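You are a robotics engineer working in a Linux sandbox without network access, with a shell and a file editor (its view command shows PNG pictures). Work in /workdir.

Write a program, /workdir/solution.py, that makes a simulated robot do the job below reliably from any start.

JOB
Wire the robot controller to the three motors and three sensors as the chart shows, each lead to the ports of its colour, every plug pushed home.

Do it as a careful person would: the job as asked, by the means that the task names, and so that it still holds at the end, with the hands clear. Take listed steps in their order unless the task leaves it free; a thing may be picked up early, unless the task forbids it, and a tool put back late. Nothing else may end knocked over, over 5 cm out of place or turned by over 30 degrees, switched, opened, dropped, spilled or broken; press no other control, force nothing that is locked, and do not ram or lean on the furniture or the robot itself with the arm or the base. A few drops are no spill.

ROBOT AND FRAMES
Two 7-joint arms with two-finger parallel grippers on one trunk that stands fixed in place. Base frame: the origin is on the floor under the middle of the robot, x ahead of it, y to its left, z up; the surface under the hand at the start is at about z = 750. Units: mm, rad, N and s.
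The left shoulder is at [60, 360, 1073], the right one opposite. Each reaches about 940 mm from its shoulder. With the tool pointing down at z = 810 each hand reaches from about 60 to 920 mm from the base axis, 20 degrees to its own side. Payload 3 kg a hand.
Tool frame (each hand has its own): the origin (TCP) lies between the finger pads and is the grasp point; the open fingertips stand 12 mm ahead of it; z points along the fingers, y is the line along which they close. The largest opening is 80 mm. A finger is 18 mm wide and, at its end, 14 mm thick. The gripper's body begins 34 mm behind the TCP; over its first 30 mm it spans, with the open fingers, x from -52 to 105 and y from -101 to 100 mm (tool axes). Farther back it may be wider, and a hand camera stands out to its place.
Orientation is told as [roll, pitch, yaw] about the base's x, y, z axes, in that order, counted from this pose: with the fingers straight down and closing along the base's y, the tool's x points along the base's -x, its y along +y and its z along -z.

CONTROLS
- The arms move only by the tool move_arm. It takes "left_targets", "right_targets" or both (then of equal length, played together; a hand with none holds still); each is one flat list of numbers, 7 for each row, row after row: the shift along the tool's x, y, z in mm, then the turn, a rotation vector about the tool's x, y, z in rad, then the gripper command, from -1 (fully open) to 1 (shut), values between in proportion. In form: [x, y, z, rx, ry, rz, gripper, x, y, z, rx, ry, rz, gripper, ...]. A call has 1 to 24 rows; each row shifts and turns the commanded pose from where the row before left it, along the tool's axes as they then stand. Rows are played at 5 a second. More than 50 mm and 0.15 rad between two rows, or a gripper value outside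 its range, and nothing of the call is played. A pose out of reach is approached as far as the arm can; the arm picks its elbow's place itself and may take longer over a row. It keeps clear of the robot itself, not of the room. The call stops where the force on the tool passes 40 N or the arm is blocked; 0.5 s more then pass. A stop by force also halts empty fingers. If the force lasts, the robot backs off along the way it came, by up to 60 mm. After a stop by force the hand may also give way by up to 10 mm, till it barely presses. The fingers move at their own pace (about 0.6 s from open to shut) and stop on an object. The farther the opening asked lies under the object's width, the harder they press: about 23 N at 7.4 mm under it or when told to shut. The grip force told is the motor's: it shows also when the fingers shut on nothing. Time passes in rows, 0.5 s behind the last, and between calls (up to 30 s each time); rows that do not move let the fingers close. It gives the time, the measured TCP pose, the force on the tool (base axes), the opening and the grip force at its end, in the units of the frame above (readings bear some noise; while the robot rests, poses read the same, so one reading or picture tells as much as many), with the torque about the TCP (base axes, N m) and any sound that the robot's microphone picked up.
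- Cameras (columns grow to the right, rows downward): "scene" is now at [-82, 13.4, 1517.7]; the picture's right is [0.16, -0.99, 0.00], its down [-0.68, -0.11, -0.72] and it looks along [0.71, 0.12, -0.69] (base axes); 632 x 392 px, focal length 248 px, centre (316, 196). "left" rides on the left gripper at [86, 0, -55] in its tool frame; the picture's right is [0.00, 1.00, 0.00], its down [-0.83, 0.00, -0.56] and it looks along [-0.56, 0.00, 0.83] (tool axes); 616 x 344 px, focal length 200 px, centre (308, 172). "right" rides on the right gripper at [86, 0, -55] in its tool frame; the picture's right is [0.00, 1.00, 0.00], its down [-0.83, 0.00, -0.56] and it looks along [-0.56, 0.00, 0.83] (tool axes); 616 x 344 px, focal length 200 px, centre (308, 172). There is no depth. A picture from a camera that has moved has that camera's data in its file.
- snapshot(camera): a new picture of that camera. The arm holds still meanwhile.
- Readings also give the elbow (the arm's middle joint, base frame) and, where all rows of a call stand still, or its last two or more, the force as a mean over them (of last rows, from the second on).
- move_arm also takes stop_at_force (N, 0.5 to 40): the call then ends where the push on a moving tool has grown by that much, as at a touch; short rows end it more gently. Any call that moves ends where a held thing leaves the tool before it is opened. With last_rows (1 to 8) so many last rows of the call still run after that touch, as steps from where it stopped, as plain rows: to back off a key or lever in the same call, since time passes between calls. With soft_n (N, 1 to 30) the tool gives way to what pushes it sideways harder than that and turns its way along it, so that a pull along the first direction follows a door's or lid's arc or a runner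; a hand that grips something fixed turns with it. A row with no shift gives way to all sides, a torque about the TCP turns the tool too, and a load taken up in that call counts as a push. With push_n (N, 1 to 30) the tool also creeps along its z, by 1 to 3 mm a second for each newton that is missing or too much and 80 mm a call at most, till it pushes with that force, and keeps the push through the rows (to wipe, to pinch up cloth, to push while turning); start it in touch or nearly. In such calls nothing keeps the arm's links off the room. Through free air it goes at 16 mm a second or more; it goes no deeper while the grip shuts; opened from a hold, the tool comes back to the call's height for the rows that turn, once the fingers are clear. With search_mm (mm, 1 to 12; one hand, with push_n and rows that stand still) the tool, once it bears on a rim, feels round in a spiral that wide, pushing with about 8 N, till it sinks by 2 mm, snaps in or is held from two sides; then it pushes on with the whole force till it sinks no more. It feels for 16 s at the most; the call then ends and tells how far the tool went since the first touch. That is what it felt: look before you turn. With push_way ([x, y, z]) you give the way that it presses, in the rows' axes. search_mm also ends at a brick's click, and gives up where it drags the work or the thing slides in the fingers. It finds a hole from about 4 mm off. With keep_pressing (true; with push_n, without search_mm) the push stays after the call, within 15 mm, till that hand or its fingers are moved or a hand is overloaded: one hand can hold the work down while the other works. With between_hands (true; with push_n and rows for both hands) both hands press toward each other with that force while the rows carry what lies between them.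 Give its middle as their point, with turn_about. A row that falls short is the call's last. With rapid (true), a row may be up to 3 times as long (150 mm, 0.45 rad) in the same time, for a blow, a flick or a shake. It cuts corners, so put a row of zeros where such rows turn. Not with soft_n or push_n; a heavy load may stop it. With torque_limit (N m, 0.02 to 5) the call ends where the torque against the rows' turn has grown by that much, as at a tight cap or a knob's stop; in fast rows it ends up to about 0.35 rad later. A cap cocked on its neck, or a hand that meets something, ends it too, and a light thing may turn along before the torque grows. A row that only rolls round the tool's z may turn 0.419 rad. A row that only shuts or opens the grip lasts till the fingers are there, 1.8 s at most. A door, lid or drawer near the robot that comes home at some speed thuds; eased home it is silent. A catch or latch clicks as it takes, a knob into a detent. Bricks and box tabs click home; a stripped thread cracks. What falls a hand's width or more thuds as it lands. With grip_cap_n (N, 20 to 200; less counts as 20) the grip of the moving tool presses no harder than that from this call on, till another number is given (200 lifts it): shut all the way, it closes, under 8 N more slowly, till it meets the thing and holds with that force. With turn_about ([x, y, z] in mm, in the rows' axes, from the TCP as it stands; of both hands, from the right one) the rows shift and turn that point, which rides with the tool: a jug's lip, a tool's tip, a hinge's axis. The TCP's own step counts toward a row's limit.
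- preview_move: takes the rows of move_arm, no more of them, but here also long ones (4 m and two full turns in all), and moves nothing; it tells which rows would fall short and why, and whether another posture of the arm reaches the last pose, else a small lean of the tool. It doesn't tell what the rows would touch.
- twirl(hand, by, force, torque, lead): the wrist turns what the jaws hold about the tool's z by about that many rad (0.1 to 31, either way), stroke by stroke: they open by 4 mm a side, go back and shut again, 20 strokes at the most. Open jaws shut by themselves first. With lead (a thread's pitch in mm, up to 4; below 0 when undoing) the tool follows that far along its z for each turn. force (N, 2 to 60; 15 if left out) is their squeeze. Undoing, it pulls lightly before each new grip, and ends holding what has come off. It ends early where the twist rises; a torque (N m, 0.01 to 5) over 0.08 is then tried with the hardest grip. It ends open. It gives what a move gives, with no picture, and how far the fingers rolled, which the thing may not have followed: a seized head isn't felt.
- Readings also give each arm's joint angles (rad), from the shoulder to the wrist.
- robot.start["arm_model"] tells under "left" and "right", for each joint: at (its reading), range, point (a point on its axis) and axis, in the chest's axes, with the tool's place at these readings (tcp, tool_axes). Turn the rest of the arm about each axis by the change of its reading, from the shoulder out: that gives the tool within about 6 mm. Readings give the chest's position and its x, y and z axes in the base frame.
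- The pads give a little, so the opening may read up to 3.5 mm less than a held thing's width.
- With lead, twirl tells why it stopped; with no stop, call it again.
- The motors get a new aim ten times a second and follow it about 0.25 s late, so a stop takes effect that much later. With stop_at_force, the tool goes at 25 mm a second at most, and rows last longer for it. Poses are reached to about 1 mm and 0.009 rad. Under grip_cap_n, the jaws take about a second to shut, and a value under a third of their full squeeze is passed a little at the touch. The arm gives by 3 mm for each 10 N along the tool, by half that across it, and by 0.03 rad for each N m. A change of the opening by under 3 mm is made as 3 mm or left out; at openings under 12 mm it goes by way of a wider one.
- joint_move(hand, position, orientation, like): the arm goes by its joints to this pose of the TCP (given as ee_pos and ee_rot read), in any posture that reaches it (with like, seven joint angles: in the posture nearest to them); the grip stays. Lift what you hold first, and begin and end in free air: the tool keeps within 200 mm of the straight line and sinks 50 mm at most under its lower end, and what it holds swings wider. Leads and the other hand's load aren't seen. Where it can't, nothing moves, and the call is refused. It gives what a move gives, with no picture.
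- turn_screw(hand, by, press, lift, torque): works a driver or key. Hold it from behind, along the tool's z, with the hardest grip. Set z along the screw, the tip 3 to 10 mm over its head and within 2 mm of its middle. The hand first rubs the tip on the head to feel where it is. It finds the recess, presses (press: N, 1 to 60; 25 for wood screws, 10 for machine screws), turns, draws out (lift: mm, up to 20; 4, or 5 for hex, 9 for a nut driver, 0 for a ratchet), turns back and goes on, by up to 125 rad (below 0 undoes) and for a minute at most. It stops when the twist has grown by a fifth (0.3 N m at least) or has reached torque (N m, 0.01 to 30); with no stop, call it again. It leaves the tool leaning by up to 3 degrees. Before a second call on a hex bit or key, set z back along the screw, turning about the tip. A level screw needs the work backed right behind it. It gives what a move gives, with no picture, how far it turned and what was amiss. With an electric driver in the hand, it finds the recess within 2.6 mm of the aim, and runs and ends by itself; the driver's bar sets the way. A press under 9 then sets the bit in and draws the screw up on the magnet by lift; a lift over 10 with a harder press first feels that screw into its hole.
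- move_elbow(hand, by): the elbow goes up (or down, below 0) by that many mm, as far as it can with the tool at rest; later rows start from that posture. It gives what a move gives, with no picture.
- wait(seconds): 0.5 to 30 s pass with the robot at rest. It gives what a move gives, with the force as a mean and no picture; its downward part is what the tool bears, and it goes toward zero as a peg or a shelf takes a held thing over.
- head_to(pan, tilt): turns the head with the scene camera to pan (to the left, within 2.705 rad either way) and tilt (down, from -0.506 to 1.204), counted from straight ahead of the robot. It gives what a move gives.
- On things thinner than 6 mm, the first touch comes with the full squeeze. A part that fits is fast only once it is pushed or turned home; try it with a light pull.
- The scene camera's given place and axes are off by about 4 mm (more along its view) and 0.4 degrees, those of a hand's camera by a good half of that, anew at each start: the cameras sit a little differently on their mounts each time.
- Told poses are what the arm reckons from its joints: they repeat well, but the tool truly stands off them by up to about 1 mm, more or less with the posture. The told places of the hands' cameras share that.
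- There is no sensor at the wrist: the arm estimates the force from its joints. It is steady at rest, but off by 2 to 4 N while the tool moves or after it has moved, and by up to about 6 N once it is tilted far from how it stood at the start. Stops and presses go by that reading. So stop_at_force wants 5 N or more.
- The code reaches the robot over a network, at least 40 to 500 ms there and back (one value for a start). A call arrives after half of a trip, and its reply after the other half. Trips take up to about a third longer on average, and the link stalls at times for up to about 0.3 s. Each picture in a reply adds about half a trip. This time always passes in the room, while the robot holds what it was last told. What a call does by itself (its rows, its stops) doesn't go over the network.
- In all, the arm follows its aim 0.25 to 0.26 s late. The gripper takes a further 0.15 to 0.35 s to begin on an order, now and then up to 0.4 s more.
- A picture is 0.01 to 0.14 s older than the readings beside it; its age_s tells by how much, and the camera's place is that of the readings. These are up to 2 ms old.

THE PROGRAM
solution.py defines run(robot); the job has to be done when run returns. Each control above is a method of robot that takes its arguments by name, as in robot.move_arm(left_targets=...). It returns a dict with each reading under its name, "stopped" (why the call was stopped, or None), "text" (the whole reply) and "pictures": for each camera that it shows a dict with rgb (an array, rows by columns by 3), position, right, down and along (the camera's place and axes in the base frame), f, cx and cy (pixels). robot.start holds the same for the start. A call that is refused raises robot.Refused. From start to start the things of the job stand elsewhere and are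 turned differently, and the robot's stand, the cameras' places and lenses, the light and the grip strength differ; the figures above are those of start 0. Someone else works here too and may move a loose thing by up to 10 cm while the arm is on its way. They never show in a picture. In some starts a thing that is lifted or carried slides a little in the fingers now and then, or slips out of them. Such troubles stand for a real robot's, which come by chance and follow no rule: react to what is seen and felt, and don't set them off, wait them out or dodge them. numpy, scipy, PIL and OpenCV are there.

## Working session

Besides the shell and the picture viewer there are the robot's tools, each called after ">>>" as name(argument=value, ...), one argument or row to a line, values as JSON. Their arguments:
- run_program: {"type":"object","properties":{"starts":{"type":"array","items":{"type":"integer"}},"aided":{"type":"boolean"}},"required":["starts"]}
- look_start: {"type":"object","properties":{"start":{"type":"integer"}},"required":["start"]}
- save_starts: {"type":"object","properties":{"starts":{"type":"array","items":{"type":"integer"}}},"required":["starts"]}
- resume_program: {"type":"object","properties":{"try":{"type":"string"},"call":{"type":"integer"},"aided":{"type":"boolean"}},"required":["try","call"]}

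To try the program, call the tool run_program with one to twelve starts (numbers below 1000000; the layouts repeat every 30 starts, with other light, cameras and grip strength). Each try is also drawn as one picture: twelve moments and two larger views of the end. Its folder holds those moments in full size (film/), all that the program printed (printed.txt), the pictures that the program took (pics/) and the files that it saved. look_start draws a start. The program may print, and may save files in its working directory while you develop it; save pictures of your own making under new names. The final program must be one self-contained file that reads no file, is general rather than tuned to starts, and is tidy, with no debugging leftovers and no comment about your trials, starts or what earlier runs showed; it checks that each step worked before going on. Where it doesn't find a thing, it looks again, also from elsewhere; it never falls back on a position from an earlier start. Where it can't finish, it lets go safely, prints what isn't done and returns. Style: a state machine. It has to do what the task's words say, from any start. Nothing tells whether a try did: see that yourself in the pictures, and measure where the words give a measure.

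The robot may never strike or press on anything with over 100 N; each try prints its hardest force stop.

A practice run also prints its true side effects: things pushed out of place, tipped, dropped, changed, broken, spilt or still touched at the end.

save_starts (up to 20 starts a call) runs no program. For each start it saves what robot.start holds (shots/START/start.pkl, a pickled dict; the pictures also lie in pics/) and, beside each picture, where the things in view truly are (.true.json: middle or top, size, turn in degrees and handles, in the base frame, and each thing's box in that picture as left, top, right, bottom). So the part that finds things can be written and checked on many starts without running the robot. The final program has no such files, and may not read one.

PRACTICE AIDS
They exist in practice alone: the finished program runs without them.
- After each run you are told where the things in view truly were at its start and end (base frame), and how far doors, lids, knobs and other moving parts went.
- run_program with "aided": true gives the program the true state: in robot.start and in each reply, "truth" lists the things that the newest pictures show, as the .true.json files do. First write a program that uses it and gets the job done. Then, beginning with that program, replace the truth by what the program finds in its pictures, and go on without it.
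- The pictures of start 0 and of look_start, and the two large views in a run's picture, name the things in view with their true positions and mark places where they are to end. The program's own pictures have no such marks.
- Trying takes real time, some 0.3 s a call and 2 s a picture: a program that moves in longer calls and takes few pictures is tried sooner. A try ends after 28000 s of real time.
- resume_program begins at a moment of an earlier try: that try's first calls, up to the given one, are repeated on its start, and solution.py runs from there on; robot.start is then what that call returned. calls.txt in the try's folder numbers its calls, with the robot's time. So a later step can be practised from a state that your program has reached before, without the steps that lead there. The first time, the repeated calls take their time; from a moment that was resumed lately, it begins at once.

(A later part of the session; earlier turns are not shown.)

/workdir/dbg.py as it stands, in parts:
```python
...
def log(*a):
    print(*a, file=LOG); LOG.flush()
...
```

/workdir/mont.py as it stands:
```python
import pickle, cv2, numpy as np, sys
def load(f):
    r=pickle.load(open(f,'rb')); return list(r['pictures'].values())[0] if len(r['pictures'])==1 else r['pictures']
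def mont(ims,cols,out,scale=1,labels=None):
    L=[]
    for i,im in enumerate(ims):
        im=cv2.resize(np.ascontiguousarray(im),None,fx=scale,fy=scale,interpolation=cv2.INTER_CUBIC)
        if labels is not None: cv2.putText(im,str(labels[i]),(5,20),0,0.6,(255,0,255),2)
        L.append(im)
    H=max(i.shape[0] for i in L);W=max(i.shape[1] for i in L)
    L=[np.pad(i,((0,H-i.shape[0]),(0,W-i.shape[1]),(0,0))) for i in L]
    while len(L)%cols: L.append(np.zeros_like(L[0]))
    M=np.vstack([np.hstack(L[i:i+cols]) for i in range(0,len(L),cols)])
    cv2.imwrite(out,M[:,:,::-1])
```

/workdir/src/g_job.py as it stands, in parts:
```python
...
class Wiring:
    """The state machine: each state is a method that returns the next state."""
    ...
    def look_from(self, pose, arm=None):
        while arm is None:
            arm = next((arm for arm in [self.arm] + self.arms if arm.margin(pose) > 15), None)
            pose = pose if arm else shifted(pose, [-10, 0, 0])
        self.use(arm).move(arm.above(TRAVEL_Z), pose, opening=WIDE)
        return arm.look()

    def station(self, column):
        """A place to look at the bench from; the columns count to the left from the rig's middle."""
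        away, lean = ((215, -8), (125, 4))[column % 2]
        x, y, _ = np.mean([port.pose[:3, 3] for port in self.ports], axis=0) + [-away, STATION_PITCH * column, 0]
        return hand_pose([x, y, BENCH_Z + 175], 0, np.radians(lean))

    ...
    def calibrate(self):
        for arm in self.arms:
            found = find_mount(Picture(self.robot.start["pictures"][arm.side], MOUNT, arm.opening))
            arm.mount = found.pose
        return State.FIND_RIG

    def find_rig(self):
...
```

```bash
cd /workdir && cat src/g_job.py
```

```text
# ---------------------------------------------------------------- the job

class State(Enum):
    CALIBRATE = auto()
    FIND_RIG = auto()
    SURVEY = auto()
    CHOOSE = auto()
    PULL = auto()
    GRASP = auto()
    CARRY = auto()
    INSERT = auto()
    RELEASE = auto()
    PUT_BACK = auto()
    LET_GO = auto()
    FINISH = auto()
    DONE = auto()


HOVER = 55.0
TRAVEL_Z = BENCH_Z + 130
STATION_PITCH = 80.0
MOST_ROUNDS = 26


class Wiring:
    """The state machine: each state is a method that returns the next state."""

    def __init__(self, robot):
        self.robot = robot
        self.arms = [Arm(robot, "left"), Arm(robot, "right")]
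        self.ports = []
        self.kinds = list(KINDS)
        self.checked = set()
        self.tried = []
        self.scene = self.plan = self.held = None

    def run(self):
        state = State.CALIBRATE
        while state is not State.DONE:
            state = getattr(self, state.name.lower())()

    # ---- helpers

    def use(self, arm):
        """Make this the working arm, with the other out of its way."""
        for other in self.arms:
            if other is not arm:
                other.park()
        self.arm = arm
        return arm

    def look_from(self, pose, arm=None):
        while arm is None:
            arm = next((arm for arm in [self.arm] + self.arms if arm.margin(pose) > 15), None)
            pose = pose if arm else shifted(pose, [-10, 0, 0])
        self.use(arm).move(arm.above(TRAVEL_Z), pose, opening=WIDE)
        return arm.look()

    def station(self, column):
        """A place to look at the bench from; the columns count to the left from the rig's middle."""
        away, lean = ((215, -8), (125, 4))[column % 2]
        x, y, _ = np.mean([port.pose[:3, 3] for port in self.ports], axis=0) + [-away, STATION_PITCH * column, 0]
        return hand_pose([x, y, BENCH_Z + 175], 0, np.radians(lean))

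    def open_ports(self, kind):
        return [port for port in self.ports if port.kind == kind and not port.filled]

    def hover(self, opening):
        """Bring the planned arm over the planned grasp."""
        arm, pose = self.use(self.plan.arm), self.plan.pose
        self.checked.clear()
        self.tried.append(pose)
        return arm.move(arm.above(TRAVEL_Z), shifted(pose, [0, 0, 110]), shifted(pose, [0, 0, HOVER]), opening=opening)

    def take(self, pose, opening, width):
        """Come down on a thing and shut the fingers; True if they hold something of that width."""
        arm = self.arm
        if arm.move(shifted(pose, [0, 0, 22]), opening=opening, step=5, touch=8):
            arm.move(pose, step=2, touch=8)
        if distance(arm.pose, pose) > 6:
            return False
        arm.grip(SHUT)
        return -2 < arm.opening - width < 0.8

    def sight(self):
        """Look at the held plug and its port; gives the port's pose as this arm sees it, or None."""
        arm, port = self.arm, self.plan.port
        picture = arm.look()
        plug = fit_plug(port.kind, port.colour, picture.tool @ self.held, [picture], [4, 0.5, 3, 0.02, 0.1, 0.01], (7, 6, 5, 4, 3, 2, 2))
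        label = fit(label_shape(port.colour), port.pose, [picture], [2, 3, 2, 1e-4, 1e-4, 1e-4], (7, 5, 3, 2))
        if plug.score < 0.3 or label.support < 0.4:
            return None
        self.held = invert(picture.tool) @ plug.pose
        return arm.pose @ invert(picture.tool) @ label.pose

    def aim(self, rise):
        """Line the plug up just before its port; gives the pose to push along, or None."""
        for _ in range(4):
            target = self.sight()
            if target is None:
                return None
            target = shifted(target, [0, 0, rise])
            if rig_clearance(target @ frame([-HOME, 0, 0]) @ invert(self.held), self.arm.opening, self.ports, False) < 1:
                return None
            ready = target @ frame([-NOSE - 4, 0, 0])
            error = untwist(invert(ready) @ self.arm.pose @ self.held)
            if abs(error[0]) < 3 and np.hypot(*error[1:3]) < 0.8 and np.linalg.norm(error[3:]) < 0.025:
                return target
            self.arm.move(ready @ invert(self.held), step=4, touch=10)
        return target if np.linalg.norm(error[:3]) < 2.5 else None

    # ---- states

    def calibrate(self):
        for arm in self.arms:
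            found = find_mount(Picture(self.robot.start["pictures"][arm.side], MOUNT, arm.opening))
            arm.mount = found.pose
        return State.FIND_RIG

    def find_rig(self):
        pictures = []
        for x, ys in ((570, (330, 90)), (610, (210, -20, 450)), (520, (270, 30))):
            for arm, y in product(self.arms[::-1], ys):
                pictures.append(self.look_from(hand_pose([x, y * arm.sign, BENCH_Z + 190], 0, np.radians(25)), arm))
            self.ports = find_ports(pictures) or []
            if self.ports:
                return State.SURVEY
        return State.FINISH

    def survey(self):
        """Look over the half of the bench with the ports of one kind, and farther if a plug is not there."""
        kind = self.kinds[0]
        side = 1 if self.ports[0].kind == kind else -1
        pictures, columns = {}, set(side * np.arange(-1, 6))
        while columns - pictures.keys():
            todo = sorted(columns - pictures.keys())
            ends = [distance(self.station(column), self.arm.pose) for column in (todo[0], todo[-1])]
            for column in todo if ends[0] < ends[1] else todo[::-1]:
                pictures[column] = self.look_from(self.station(column))
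            for port in self.ports:
                if min(abs(picture.place[1] - port.pose[1, 3]) for picture in pictures.values()) < 50:
                    short = plug_in_port(port, list(pictures.values()))
                    port.filled = short is not None
                    port.home = port.filled and port.home and short < 4
            self.scene = Scene(list(pictures.values()), self.ports)
            plugs = [plug for plug in self.scene.loose if plug.kind == kind]
            for plug in plugs:
                place = (plug.pose - self.station(0))[1, 3] / STATION_PITCH
                columns |= {int(np.floor(place - 0.4)), int(np.ceil(place + 0.4)), int(round(place))}
            if len(plugs) < len(self.open_ports(kind)):
                columns |= set(side * np.arange(-4, 8))
        return State.CHOOSE

    def choose(self):
        kind = self.kinds[0]
        plans = []
        for colour in COLOURS:
            ports = [port for port in self.open_ports(kind) if port.colour == colour]
            plugs = sorted([plug for plug in self.scene.loose if plug[:2] == (kind, colour)][:len(ports)], key=lambda plug: -plug.pose[1, 3])
            if len(plugs) == 1:
                ports.sort(key=lambda port: distance(port.pose, plugs[0].pose))
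            for plug, port in zip(plugs, ports):
                plans += self.plans_for(Planner(self.scene, plug, port, self.ports, self.arms))
        if plans and len(self.tried) < MOST_ROUNDS:
            self.plan = min(plans, key=lambda plan: plan.cost)
            return State.GRASP if self.plan.shift is None else State.PULL
        self.checked.add(kind)
        self.kinds.reverse()
        return State.FINISH if len(self.checked) == len(KINDS) else State.SURVEY

    def plans_for(self, planner):
        """The best direct plan for a plug and, if that is a poor one, the best pull."""
        def best(plans, extra):
            plans = [plan._replace(cost=plan.cost + extra + 0.4 * sum(distance(plan.pose, pose) < 12 for pose in self.tried)) for plan in plans]
            return sorted(plans, key=lambda plan: plan.cost)[:1]

        order = 0.5 * planner.covering() + 0.2 * (planner.port.on_controller and not planner.mate.filled)
        direct = best(planner.direct(), order)
        if direct and direct[0].cost - order < 0.8:
            return direct
        return [plan._replace(cost=plan.cost + 1.5) for plan in direct] + best(planner.pulls(), order + 1.5)

    def pull(self):
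        """Draw a plug that can't be taken as it lies to a free place, by its cable."""
        arm, plan = self.plan.arm, self.plan
        if self.hover(plan.opening) and self.take(plan.pose, plan.opening, 5.0):
            start = arm.pose
            arm.move(shifted(start, [0, 0, 8]), shifted(start, 0.3 * plan.shift + [0, 0, 22]),
                     shifted(start, plan.shift + [0, 0, 22]), step=5, touch=10)
            arm.move(shifted(arm.pose, [0, 0, start[2, 3] + 3 - arm.pose[2, 3]]), step=3, touch=8)
        return State.LET_GO

    def grasp(self):
        arm, plan = self.plan.arm, self.plan
        if not self.hover(plan.opening + 10):
            return State.SURVEY
        plug = plan.plug
        seen = fit_plug(plug.kind, plug.colour, plug.pose, [arm.look()], [2, 3, 1, 0.1, 0.05, 0.1], (7, 5, 4, 3, 2))
        if seen.score < 0.25 or distance(seen.pose, plug.pose) > 8:
            return State.SURVEY
        before = resting(plug)
        now = frame([*seen.pose[:2, 3], before[2, 3]], euler(0, angles(before)[1], angles(seen.pose)[2]))
        pose = now @ invert(before) @ plan.pose
        arm.move(shifted(pose, [0, 0, HOVER - 5]), opening=plan.opening)
        if not self.take(pose, plan.opening, WIDTH[plug.kind]):
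            return State.LET_GO
        self.held = invert(shifted(pose, [0, 0, (arm.pose - pose)[2, 3]])) @ now
        return State.CARRY

    def carry(self):
        arm, port = self.arm, self.plan.port
        entry = port.seat(28) @ invert(self.held)
        over = shifted(entry, [0, 0, 28])
        low = shifted(arm.pose, [min(0.0, (entry - arm.pose)[0, 3] - 25), 0, 4])
        high = shifted(low, [0, 0, (over - low)[2, 3]])
        return State.INSERT if arm.move(low, high, over, entry, step=20, touch=14) else State.PUT_BACK

    def insert(self):
        arm = self.arm
        for rise in (0.0, 1.2, -1.2):
            target = self.aim(rise)
            if target is None:
                break
            for force in (20, 30):
                arm.move(target @ frame([-HOME + 10, 0, 0]) @ invert(self.held), step=1.0, touch=force)
                if "snap" in arm.heard:
                    self.plan.port.filled = self.plan.port.home = True
                    return State.RELEASE
                if apply(invert(target) @ arm.pose @ self.held, [NOSE, 0, 0])[0] < 5 or arm.opening < 5:
                    break
            arm.move(target @ frame([-NOSE - 8, 0, 0]) @ invert(self.held), step=4)
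        return State.PUT_BACK

    def release(self):
        arm, way = self.arm, self.plan.port.pose[:3, 0]
        for _ in range(3):
            push = -arm.force @ way
            if push < 4:
                break
            arm.move(shifted(arm.pose, -way * push / 4))
        arm.grip(arm.opening + 3.5)
        arm.move(shifted(arm.pose, [0, 0, 22]), shifted(arm.pose, -20 * way + [0, 0, 60]), step=8)
        return State.SURVEY

    def put_back(self):
        """Lay the plug down where it was taken, if it is still in the hand."""
        arm, plan = self.arm, self.plan
        if arm.opening > 5:
            height = max(arm.pose[2, 3], PORT_Z + 35)
            out = shifted(arm.pose, [min(0.0, (plan.port.seat(30) - arm.pose)[0, 3]), 0, 0])
            spot = shifted(plan.pose, [min(0.0, (plan.port.seat(60) - plan.pose)[0, 3]), 0, 0])
            arm.move(out, *(shifted(pose, [0, 0, height - pose[2, 3]]) for pose in (out, spot)), step=20, touch=14)
            arm.move(shifted(arm.pose, [0, 0, (spot - arm.pose)[2, 3] + 1]), step=3, touch=8)
        return State.LET_GO

    def let_go(self):
        self.arm.grip(max(self.plan.opening, self.arm.opening))
        self.arm.move(shifted(self.arm.pose, [0, 0, HOVER]), step=15)
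        return State.SURVEY

    def finish(self):
        for arm in self.arms:
            arm.park()
        if not self.ports:
            print("Not done: the controller, motors and sensors were not found.")
        for port in self.ports:
            if not port.home:
                print(f"Not done: the {port} is not pushed home.")
        return State.DONE


def run(robot):
    Wiring(robot).run()
```

```bash
cd /workdir && cat dbg.py dev.py sq.py lg.py build.sh
```

```text
# ======== dev only
import pickle as _pk, functools as _ft
np.set_printoptions(precision=1, suppress=True, linewidth=220)
LOG = open("log.txt", "w")
def log(*a):
    print(*a, file=LOG); LOG.flush()
def ps(p):
    e = np.degrees(Rotation.from_matrix(p[:3, :3]).as_euler("xyz"))
    return f"({p[0,3]:.1f},{p[1,3]:.1f},{p[2,3]:.1f}|r{e[0]:.0f} p{e[1]:.0f} y{e[2]:.0f})"
def hs(p): return ps(p @ frame(turn=FINGERS_DOWN))
CALL = [0]; LAST = {}; SHOTS = []
_play = Arm.play
def play(self, rows, **o):
    ok = _play(self, rows, **o); CALL[0] += (len(rows) + 23) // 24
    log(f"     {self.side[0]} {len(rows)}r {o.get('stop_at_force','')} ->", hs(self.pose), "F", self.force, "w", self.opening, "t", LAST.get("time"), self.heard, (self.stopped or "")[:75], LAST.get("extra", ""))
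    return ok
Arm.play = play
_read = Arm.read
def read(self, reply):
    _read(self, reply); LAST["time"] = reply["time"]
    if "pop" in self.heard or "thud" in self.heard: SEQ.append("(" + self.heard[7:] + ")")
    if "left the tool" in (self.stopped or ""): SEQ.append("(slip)")
    LAST["extra"] = " | ".join(l[:110] for l in reply["text"].splitlines() if not l.startswith(("left_", "right_", "left joints", "right joints", "chest", "head pan", "time", "heard", "stopped", "stops so far")))
Arm.read = read
def look(self):
    r = self.robot.snapshot(camera=self.side); CALL[0] += 1
    shot = r["pictures"][self.side]
    p = Picture(shot, self.mount, self.opening); p.n = len(SHOTS); p.truth = r.get("truth")
    SHOTS.append(1)
    _pk.dump(dict(shot=shot, mount=self.mount, opening=self.opening, truth=p.truth), open(f"p{p.n:03d}.pkl", "wb"))
    log(f"     pic {p.n}")
    return p
Arm.look = look
_fp = fit_plug
QUIET = [0]
def fit_plug(kind, colour, start, pictures, *a, **k):
    r = _fp(kind, colour, start, pictures, *a, **k)
    if not QUIET[0]: log(f"     fit {colour} {kind} {ps(r.pose)} score {r.score:.2f} moved", untwist(invert(start) @ r.pose)[:3])
    return r
def _quiet(f):
    def g(*a, **k):
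        QUIET[0] += 1
        try: return f(*a, **k)
        finally: QUIET[0] -= 1
    return g
_pip = _quiet(plug_in_port)
SHORT = {}
def plug_in_port(port, pictures):
    r = _pip(port, pictures); SHORT[port] = r; return r
_si = _quiet(Scene.__init__)
def si(self, pictures, ports):
    _si(self, pictures, ports)
    log("   filled", "".join("1" if p.filled else "0" for p in ports), "short", [round(float(SHORT[p]), 1) for p in ports if SHORT.get(p) is not None], "pics", [p.n for p in pictures])
    for p in sorted(self.loose, key=lambda p: -p.pose[1, 3]): log(f"   plug {p.colour[0]}{p.kind[0]} {ps(p.pose)} {p.score:.2f}")
Scene.__init__ = si
def pn(port): return f"{port.colour[0]}{port.kind[0]}{'C' if port.on_controller else 'D'}"
def pl(g): return f"{pn(g.port)} {g.cost:.2f} {g.arm.side[0]} {hs(g.pose)} open {g.opening} " + ("" if g.shift is None else f"shift {g.shift[:2]}")
_pf = Wiring.plans_for
def plans_for(self, planner):
    r = _pf(self, planner)
    log(f"   option cover {planner.covering():.1f}:", "; ".join(pl(g) for g in r))
    return r
Wiring.plans_for = plans_for
SEQ = []
def _wrap(name):
    f = getattr(Wiring, name)
    def g(self):
        log(f"{name.upper()} call {CALL[0]} t {LAST.get('time')}", pl(self.plan) if name in ("grasp", "pull") else "")
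        r = f(self)
        if name == "find_rig": log("  ports", [(p.colour[0] + p.kind[0], p.pose[:2, 3].round(1).tolist()) for p in self.ports])
        if name in ("grasp", "pull"): SEQ.append(("" if name == "grasp" else "PULL:") + pn(self.plan.port))
        elif name not in ("survey", "choose", "calibrate", "find_rig"): SEQ.append(name[:3])
        return r
    setattr(Wiring, name, g)
for _s in State:
    if _s is not State.DONE: _wrap(_s.name.lower())
_sight = Wiring.sight
def sight(self):
    t = _sight(self)
    if t is not None:
        e = untwist(invert(t) @ self.arm.pose @ self.held @ frame([NOSE, 0, 0]))
        log("     sight nose", e[:3], "deg", np.degrees(e[3:]), "port", t[:3, 3], "held", ps(frame(turn=euler(0, -0.314, 0) @ FINGERS_DOWN) @ self.held))
    return t
Wiring.sight = sight
_run = run
def run(robot):
    try: _run(robot)
    finally:
        s = " ".join(SEQ).replace(" car ins rel", "+").replace(" let", "/")
        log(s); print(s)
import glob, pickle, json, numpy as np, cv2
from mont import mont
def src(names=None):
    return ''.join(open(f).read() for f in sorted(glob.glob('/workdir/src/*.py')))
exec(src())
np.set_printoptions(precision=2,suppress=True,linewidth=200)
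def show(pic,items,centre=None,half=(40,30),zoom=6,gam=0.8):
    """items: list of (world points, colour); crop about centre, flipped upright"""
    im=(np.clip(pic.rgb/1.9,0,1)**gam*255).astype(np.uint8)
    if centre is None: x0=y0=0; H,W=im.shape[:2]
    else:
        c=pic.project(centre).astype(int); W,H=2*half[0],2*half[1]
        x0=int(np.clip(c[0]-half[0],0,616-W)); y0=int(np.clip(c[1]-half[1],0,344-H))
    im=cv2.resize(im[y0:y0+H,x0:x0+W],None,fx=zoom,fy=zoom,interpolation=cv2.INTER_CUBIC)
    for X,col in items:
        for q in (pic.project(X).reshape(-1,2)+0.5-[x0,y0])*zoom-0.5:
            cv2.circle(im,tuple(np.round(q).astype(int).tolist()),1 if zoom>2 else 0,col,-1)
    return np.ascontiguousarray(im[::-1,::-1])
def items(shape,pose,pic,trace=None,col=(255,255,255)):
    return [(apply(pose,p),col) for p,n,t in (trace or outline)(shape,pose,pic)]
def survey(st):
    import glob
    d=glob.glob(f'/workdir/runs/010_start{st}/survey.pkl')[0]
    S=pickle.load(open(d,'rb'))
    s0=pickle.load(open(f'/workdir/shots/{st}/start.pkl','rb'))
    mounts={h:find_mount(Picture(s0['pictures'][h],MOUNT,80.0)).pose for h in ('left','right')}
    for s in S: s['P']=Picture(s['pic'],mounts[s['hand']],s['read'][s['hand']+'_width'])
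    return S
def tintmap(p):
    im=np.zeros(p.rgb.shape,np.float32)
    for n,c in dict(red=(255,0,0),yellow=(255,255,0),blue=(0,100,255),bench=(0,90,0),black=(120,0,120)).items():
        im+=p.tint(n)[...,None]*np.array(c)
    im[p.hidden>0]=im[p.hidden>0]*0.5+60
    return np.ascontiguousarray(np.clip(im,0,255).astype(np.uint8)[::-1,::-1])
def rundir(run,st): return glob.glob(f'/workdir/runs/{int(run):03d}_start{st}*')[0] if not glob.glob(f'/workdir/runs/{int(run):03d}_start{st}') else f'/workdir/runs/{int(run):03d}_start{st}'
def pic(run,st,n):
    d=pickle.load(open(f'{rundir(run,st)}/p{n:03d}.pkl','rb'))
    p=Picture(d['shot'],d['mount'],d['opening']); p.truth=d['truth']; p.raw=d['shot']['rgb']; return p
def truth(p,name='plug'):
    t=p.truth['things'] if isinstance(p.truth,dict) else p.truth
    return [(x['name'],x['centre'],x.get('yaw',-90)+90,x.get('tilt')) for x in t if name in x['name']]
import re
def surveys(run,st):
    """list of (call, [pic numbers]) for each SURVEY; and ports"""
    out=[];state=None;ports=None
    for l in open(rundir(run,st)+'/log.txt'):
        m=re.match(r'([A-Z_]+) call (\d+)',l)
        if m:
            state=m.group(1)
            if state=='SURVEY': out.append((int(m.group(2)),[]))
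        if l.startswith('  ports'): ports=eval(l[7:])
        m=re.match(r'     pic (\d+)',l)
        if m and state=='SURVEY': out[-1][1].append(int(m.group(1)))
    C={'r':'red','y':'yellow','b':'blue'};K={'m':'motor','s':'sensor'}
    return out,[Port(K[n[1]],C[n[0]],frame([*xy,PORT_Z]),3<=i<9) for i,(n,xy) in enumerate(ports)]
RGB={'red':(255,40,40),'yellow':(255,230,0),'blue':(60,120,255)}
def mapimg(M,zoom=3,pts=()):
    im=np.zeros(M.cables['red'].shape+(3,),np.float32)+25
    for c in COLOURS:
        t=M.cables[c]; im+=(t>0)[...,None]*np.array(RGB[c])*0.6+(t[...,None]/50)*110
    im=cv2.resize(np.clip(im,0,255).astype(np.uint8),None,fx=zoom,fy=zoom,interpolation=cv2.INTER_NEAREST)
    px=lambda X:((M.cells(np.asarray(X))+0.5)*zoom)[...,::-1].round().astype(np.int32)
    for p in M.plugs:
        for part in plug_shape(p.kind,p.colour)[1:]:
            cv2.polylines(im,[cv2.convexHull(px(apply(p.pose,part.points)))],True,RGB[p.colour],1)
    for X,col in pts:
        for q in px(X).reshape(-1,2): cv2.circle(im,tuple(q.tolist()),1,col,-1)
    return np.ascontiguousarray(im[::-1,::-1])
import sys
from dev import *
# sq.py RUN START first last [-c cols] [-z zoom]: rectified view of each round with its plan
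a=sys.argv[1:]; cols=3; Z=1.0; out='v/a.png'
if '-c' in a: i=a.index('-c'); cols=int(a[i+1]); del a[i:i+2]
if '-z' in a: i=a.index('-z'); Z=float(a[i+1]); del a[i:i+2]
if '-o' in a: i=a.index('-o'); out=a[i+1]; del a[i:i+2]
def rounds(run,st):
    R=[];pics=None
    for l in open(rundir(run,st)+'/log.txt'):
        m=re.search(r'pics (\[.*\])',l)
        if m: pics=eval(m.group(1))
        m=re.match(r'(GRASP|PULL|PRESS|TURN\w*) call (\d+) t \S+ (\w+) (\S+) (\w) \(([-\d.]+),([-\d.]+),([-\d.]+)\|r(\S+) p(\S+) y(\S+)\) open (\S+) ?(?:shift \[(.*)\])?',l)
        if m:
            g=m.groups(); R.append(dict(kind=g[0],call=int(g[1]),name=g[2],cost=g[3],pos=np.array(g[5:8],float),yaw=np.radians(float(g[10])),open=float(g[11]),shift=None if g[12] is None else np.r_[np.array(g[12].split(),float),0],pics=pics))
        if l.startswith('FINISH') and R: R.append(dict(R[-1],kind='END',pics=pics,shift=None))
    return R
if __name__=='__main__':
    ims=[];lab=[]
    for spec in a:
        run,st,ks=spec.split(':'); R=rounds(run,st); _,ports=surveys(run,st); face=ports[0].pose[0,3]
        K=[]
        for k in ks.split(','):
            K+=list(range(int(k.split('-')[0]),int(k.split('-')[1])+1)) if '-' in k else [int(k)]
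        for k in K:
            if k>=len(R): break
            r=R[k]; P=[pic(run,st,n) for n in r['pics']]
            p=min(P,key=lambda p:abs(p.place[1]-r['pos'][1])+0.8*(p.place[0]-face))
            yc=p.place[1]; xs=np.arange(face+45,face-345,-1/Z); ys=np.arange(yc+250,yc-250,-1/Z)
            G=np.stack(np.meshgrid(xs,ys,[755.0],indexing='ij'),-1)[:,:,0]
            uv=p.project(G).astype(np.float32)
            im=cv2.remap(np.ascontiguousarray(p.raw),uv,None,cv2.INTER_CUBIC)
            px=lambda X:tuple(np.round([(ys[0]-X[1])*Z,(xs[0]-X[0])*Z]).astype(int).tolist())
            if r['kind']!='END':
                T=frame(r['pos'],euler(yaw=r['yaw']))
                for s in(-1,1):
                    q=apply(T,[[-8,s*r['open']/2,0],[10,s*r['open']/2,0],[10,s*(r['open']/2+14),0],[-8,s*(r['open']/2+14),0]])
                    cv2.polylines(im,[np.array([px(x) for x in q])],True,(255,255,255),1)
                if r['shift'] is not None: cv2.arrowedLine(im,px(r['pos']),px(r['pos']+r['shift']),(255,0,255),1,tipLength=0.1)
            ims.append(im); lab.append(f"{st}:{k} {r['kind'][:2]} {r['name']} {r['cost']} c{r['call']}")
    mont(ims,cols,out,1,lab)
import sys,re
# lg.py run start from to  : compact log (drops survey moves)
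import glob
f=glob.glob(f'/workdir/runs/{int(sys.argv[1]):03d}_start{sys.argv[2]}*/log.txt')[0]
a=int(sys.argv[3]) if len(sys.argv)>3 else 0; b=int(sys.argv[4]) if len(sys.argv)>4 else 10**6
st='';c=0
for l in open(f):
    m=re.match(r'([A-Z_]+) call (\d+)',l)
    if m: st=m.group(1); c=int(m.group(2))
    if not a<=c<=b: continue
    if st=='SURVEY' and (re.match(r'     [lr] ',l) and 'heard' not in l and 'stopped' not in l): continue
    l=l.rstrip().replace('the force on the tool changed by as much as','TOUCH').replace(' lead at the','').replace('-0 ','0 ').replace('     ','  ')
    l=re.sub(r' \| ?(left|right)_mean force: \[[^]]*\]','',l)
    print(l[:190])
#!/bin/bash
# build.sh [dev|final] [extra files]
cd /workdir
if [ "$1" = final ]; then cat src/*.py > solution.py; else shift; cat src/*.py dbg.py "$@" > solution.py; fi
python -m py_compile solution.py && wc -l solution.py
```

View /workdir/start0/pics/000_scene.png

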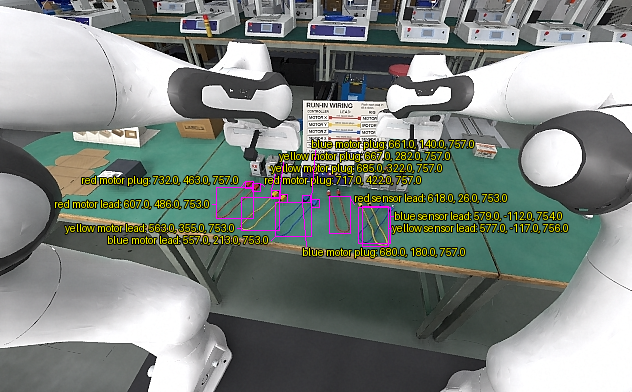

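```bash
cd /workdir && ls runs runs/014_start2 shots/2 shots/2/pics v | head -150; df -h . | tail -1
```

```text
runs:
003_start0
004_start0
005_start0
006_start0
007_start0
008_start0
009_start0
010_start1
010_start12
010_start2
010_start23
010_start25
011_start0
012_start0
012_start1
012_start2
013_start1
013_start2
014_start0
014_start1
014_start12
014_start2
014_start4
014_start5

runs/014_start2:
calls.txt
film
film.png
log.txt
p000.pkl
p001.pkl
p002.pkl
p003.pkl
p004.pkl
p005.pkl
p006.pkl
p007.pkl
p008.pkl
p009.pkl
p010.pkl
p011.pkl
p012.pkl
p013.pkl
p014.pkl
p015.pkl
p016.pkl
p017.pkl
p018.pkl
p019.pkl
p020.pkl
p021.pkl
p022.pkl
p023.pkl
p024.pkl
p025.pkl
p026.pkl
p027.pkl
p028.pkl
p029.pkl
p030.pkl
p031.pkl
p032.pkl
p033.pkl
p034.pkl
p035.pkl
p036.pkl
p037.pkl
p038.pkl
p039.pkl
p040.pkl
p041.pkl
p042.pkl
p043.pkl
p044.pkl
p045.pkl
p046.pkl
p047.pkl
p048.pkl
p049.pkl
p050.pkl
p051.pkl
p052.pkl
p053.pkl
p054.pkl
p055.pkl
p056.pkl
p057.pkl
p058.pkl
p059.pkl
p060.pkl
p061.pkl
p062.pkl
p063.pkl
p064.pkl
p065.pkl
p066.pkl
p067.pkl
p068.pkl
p069.pkl
p070.pkl
p071.pkl
p072.pkl
p073.pkl
p074.pkl
p075.pkl
p076.pkl
p077.pkl
p078.pkl
p079.pkl
p080.pkl
p081.pkl
p082.pkl
p083.pkl
p084.pkl
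p085.pkl
p086.pkl
p087.pkl
p088.pkl
p089.pkl
p090.pkl
p091.pkl
p092.pkl
p093.pkl
p094.pkl
p095.pkl
p096.pkl
p097.pkl
p098.pkl
p099.pkl
p100.pkl
p101.pkl
p102.pkl
p103.pkl
p104.pkl
p105.pkl
p106.pkl
p107.pkl
p108.pkl
p109.pkl
p110.pkl
p111.pkl
p112.pkl
p113.pkl
p114.pkl
p115.pkl
p116.pkl
p117.pkl
p118.pkl
/dev/vda        252G  3.4G   78G   5% /
```

```bash
cd /workdir && mkdir -p old/src_014 && cp src/*.py dbg.py old/src_014/ && cat > x_survey.py <<'EOF'

def run(robot):
    w = Wiring(robot)
    w.calibrate(); w.find_rig()
    log("SURVEY call 0 t 0")
    for c in range(-7, 8):
        w.look_from(w.station(c))
EOF
./build.sh dev x_survey.py
```

```text
1222 solution.py
```

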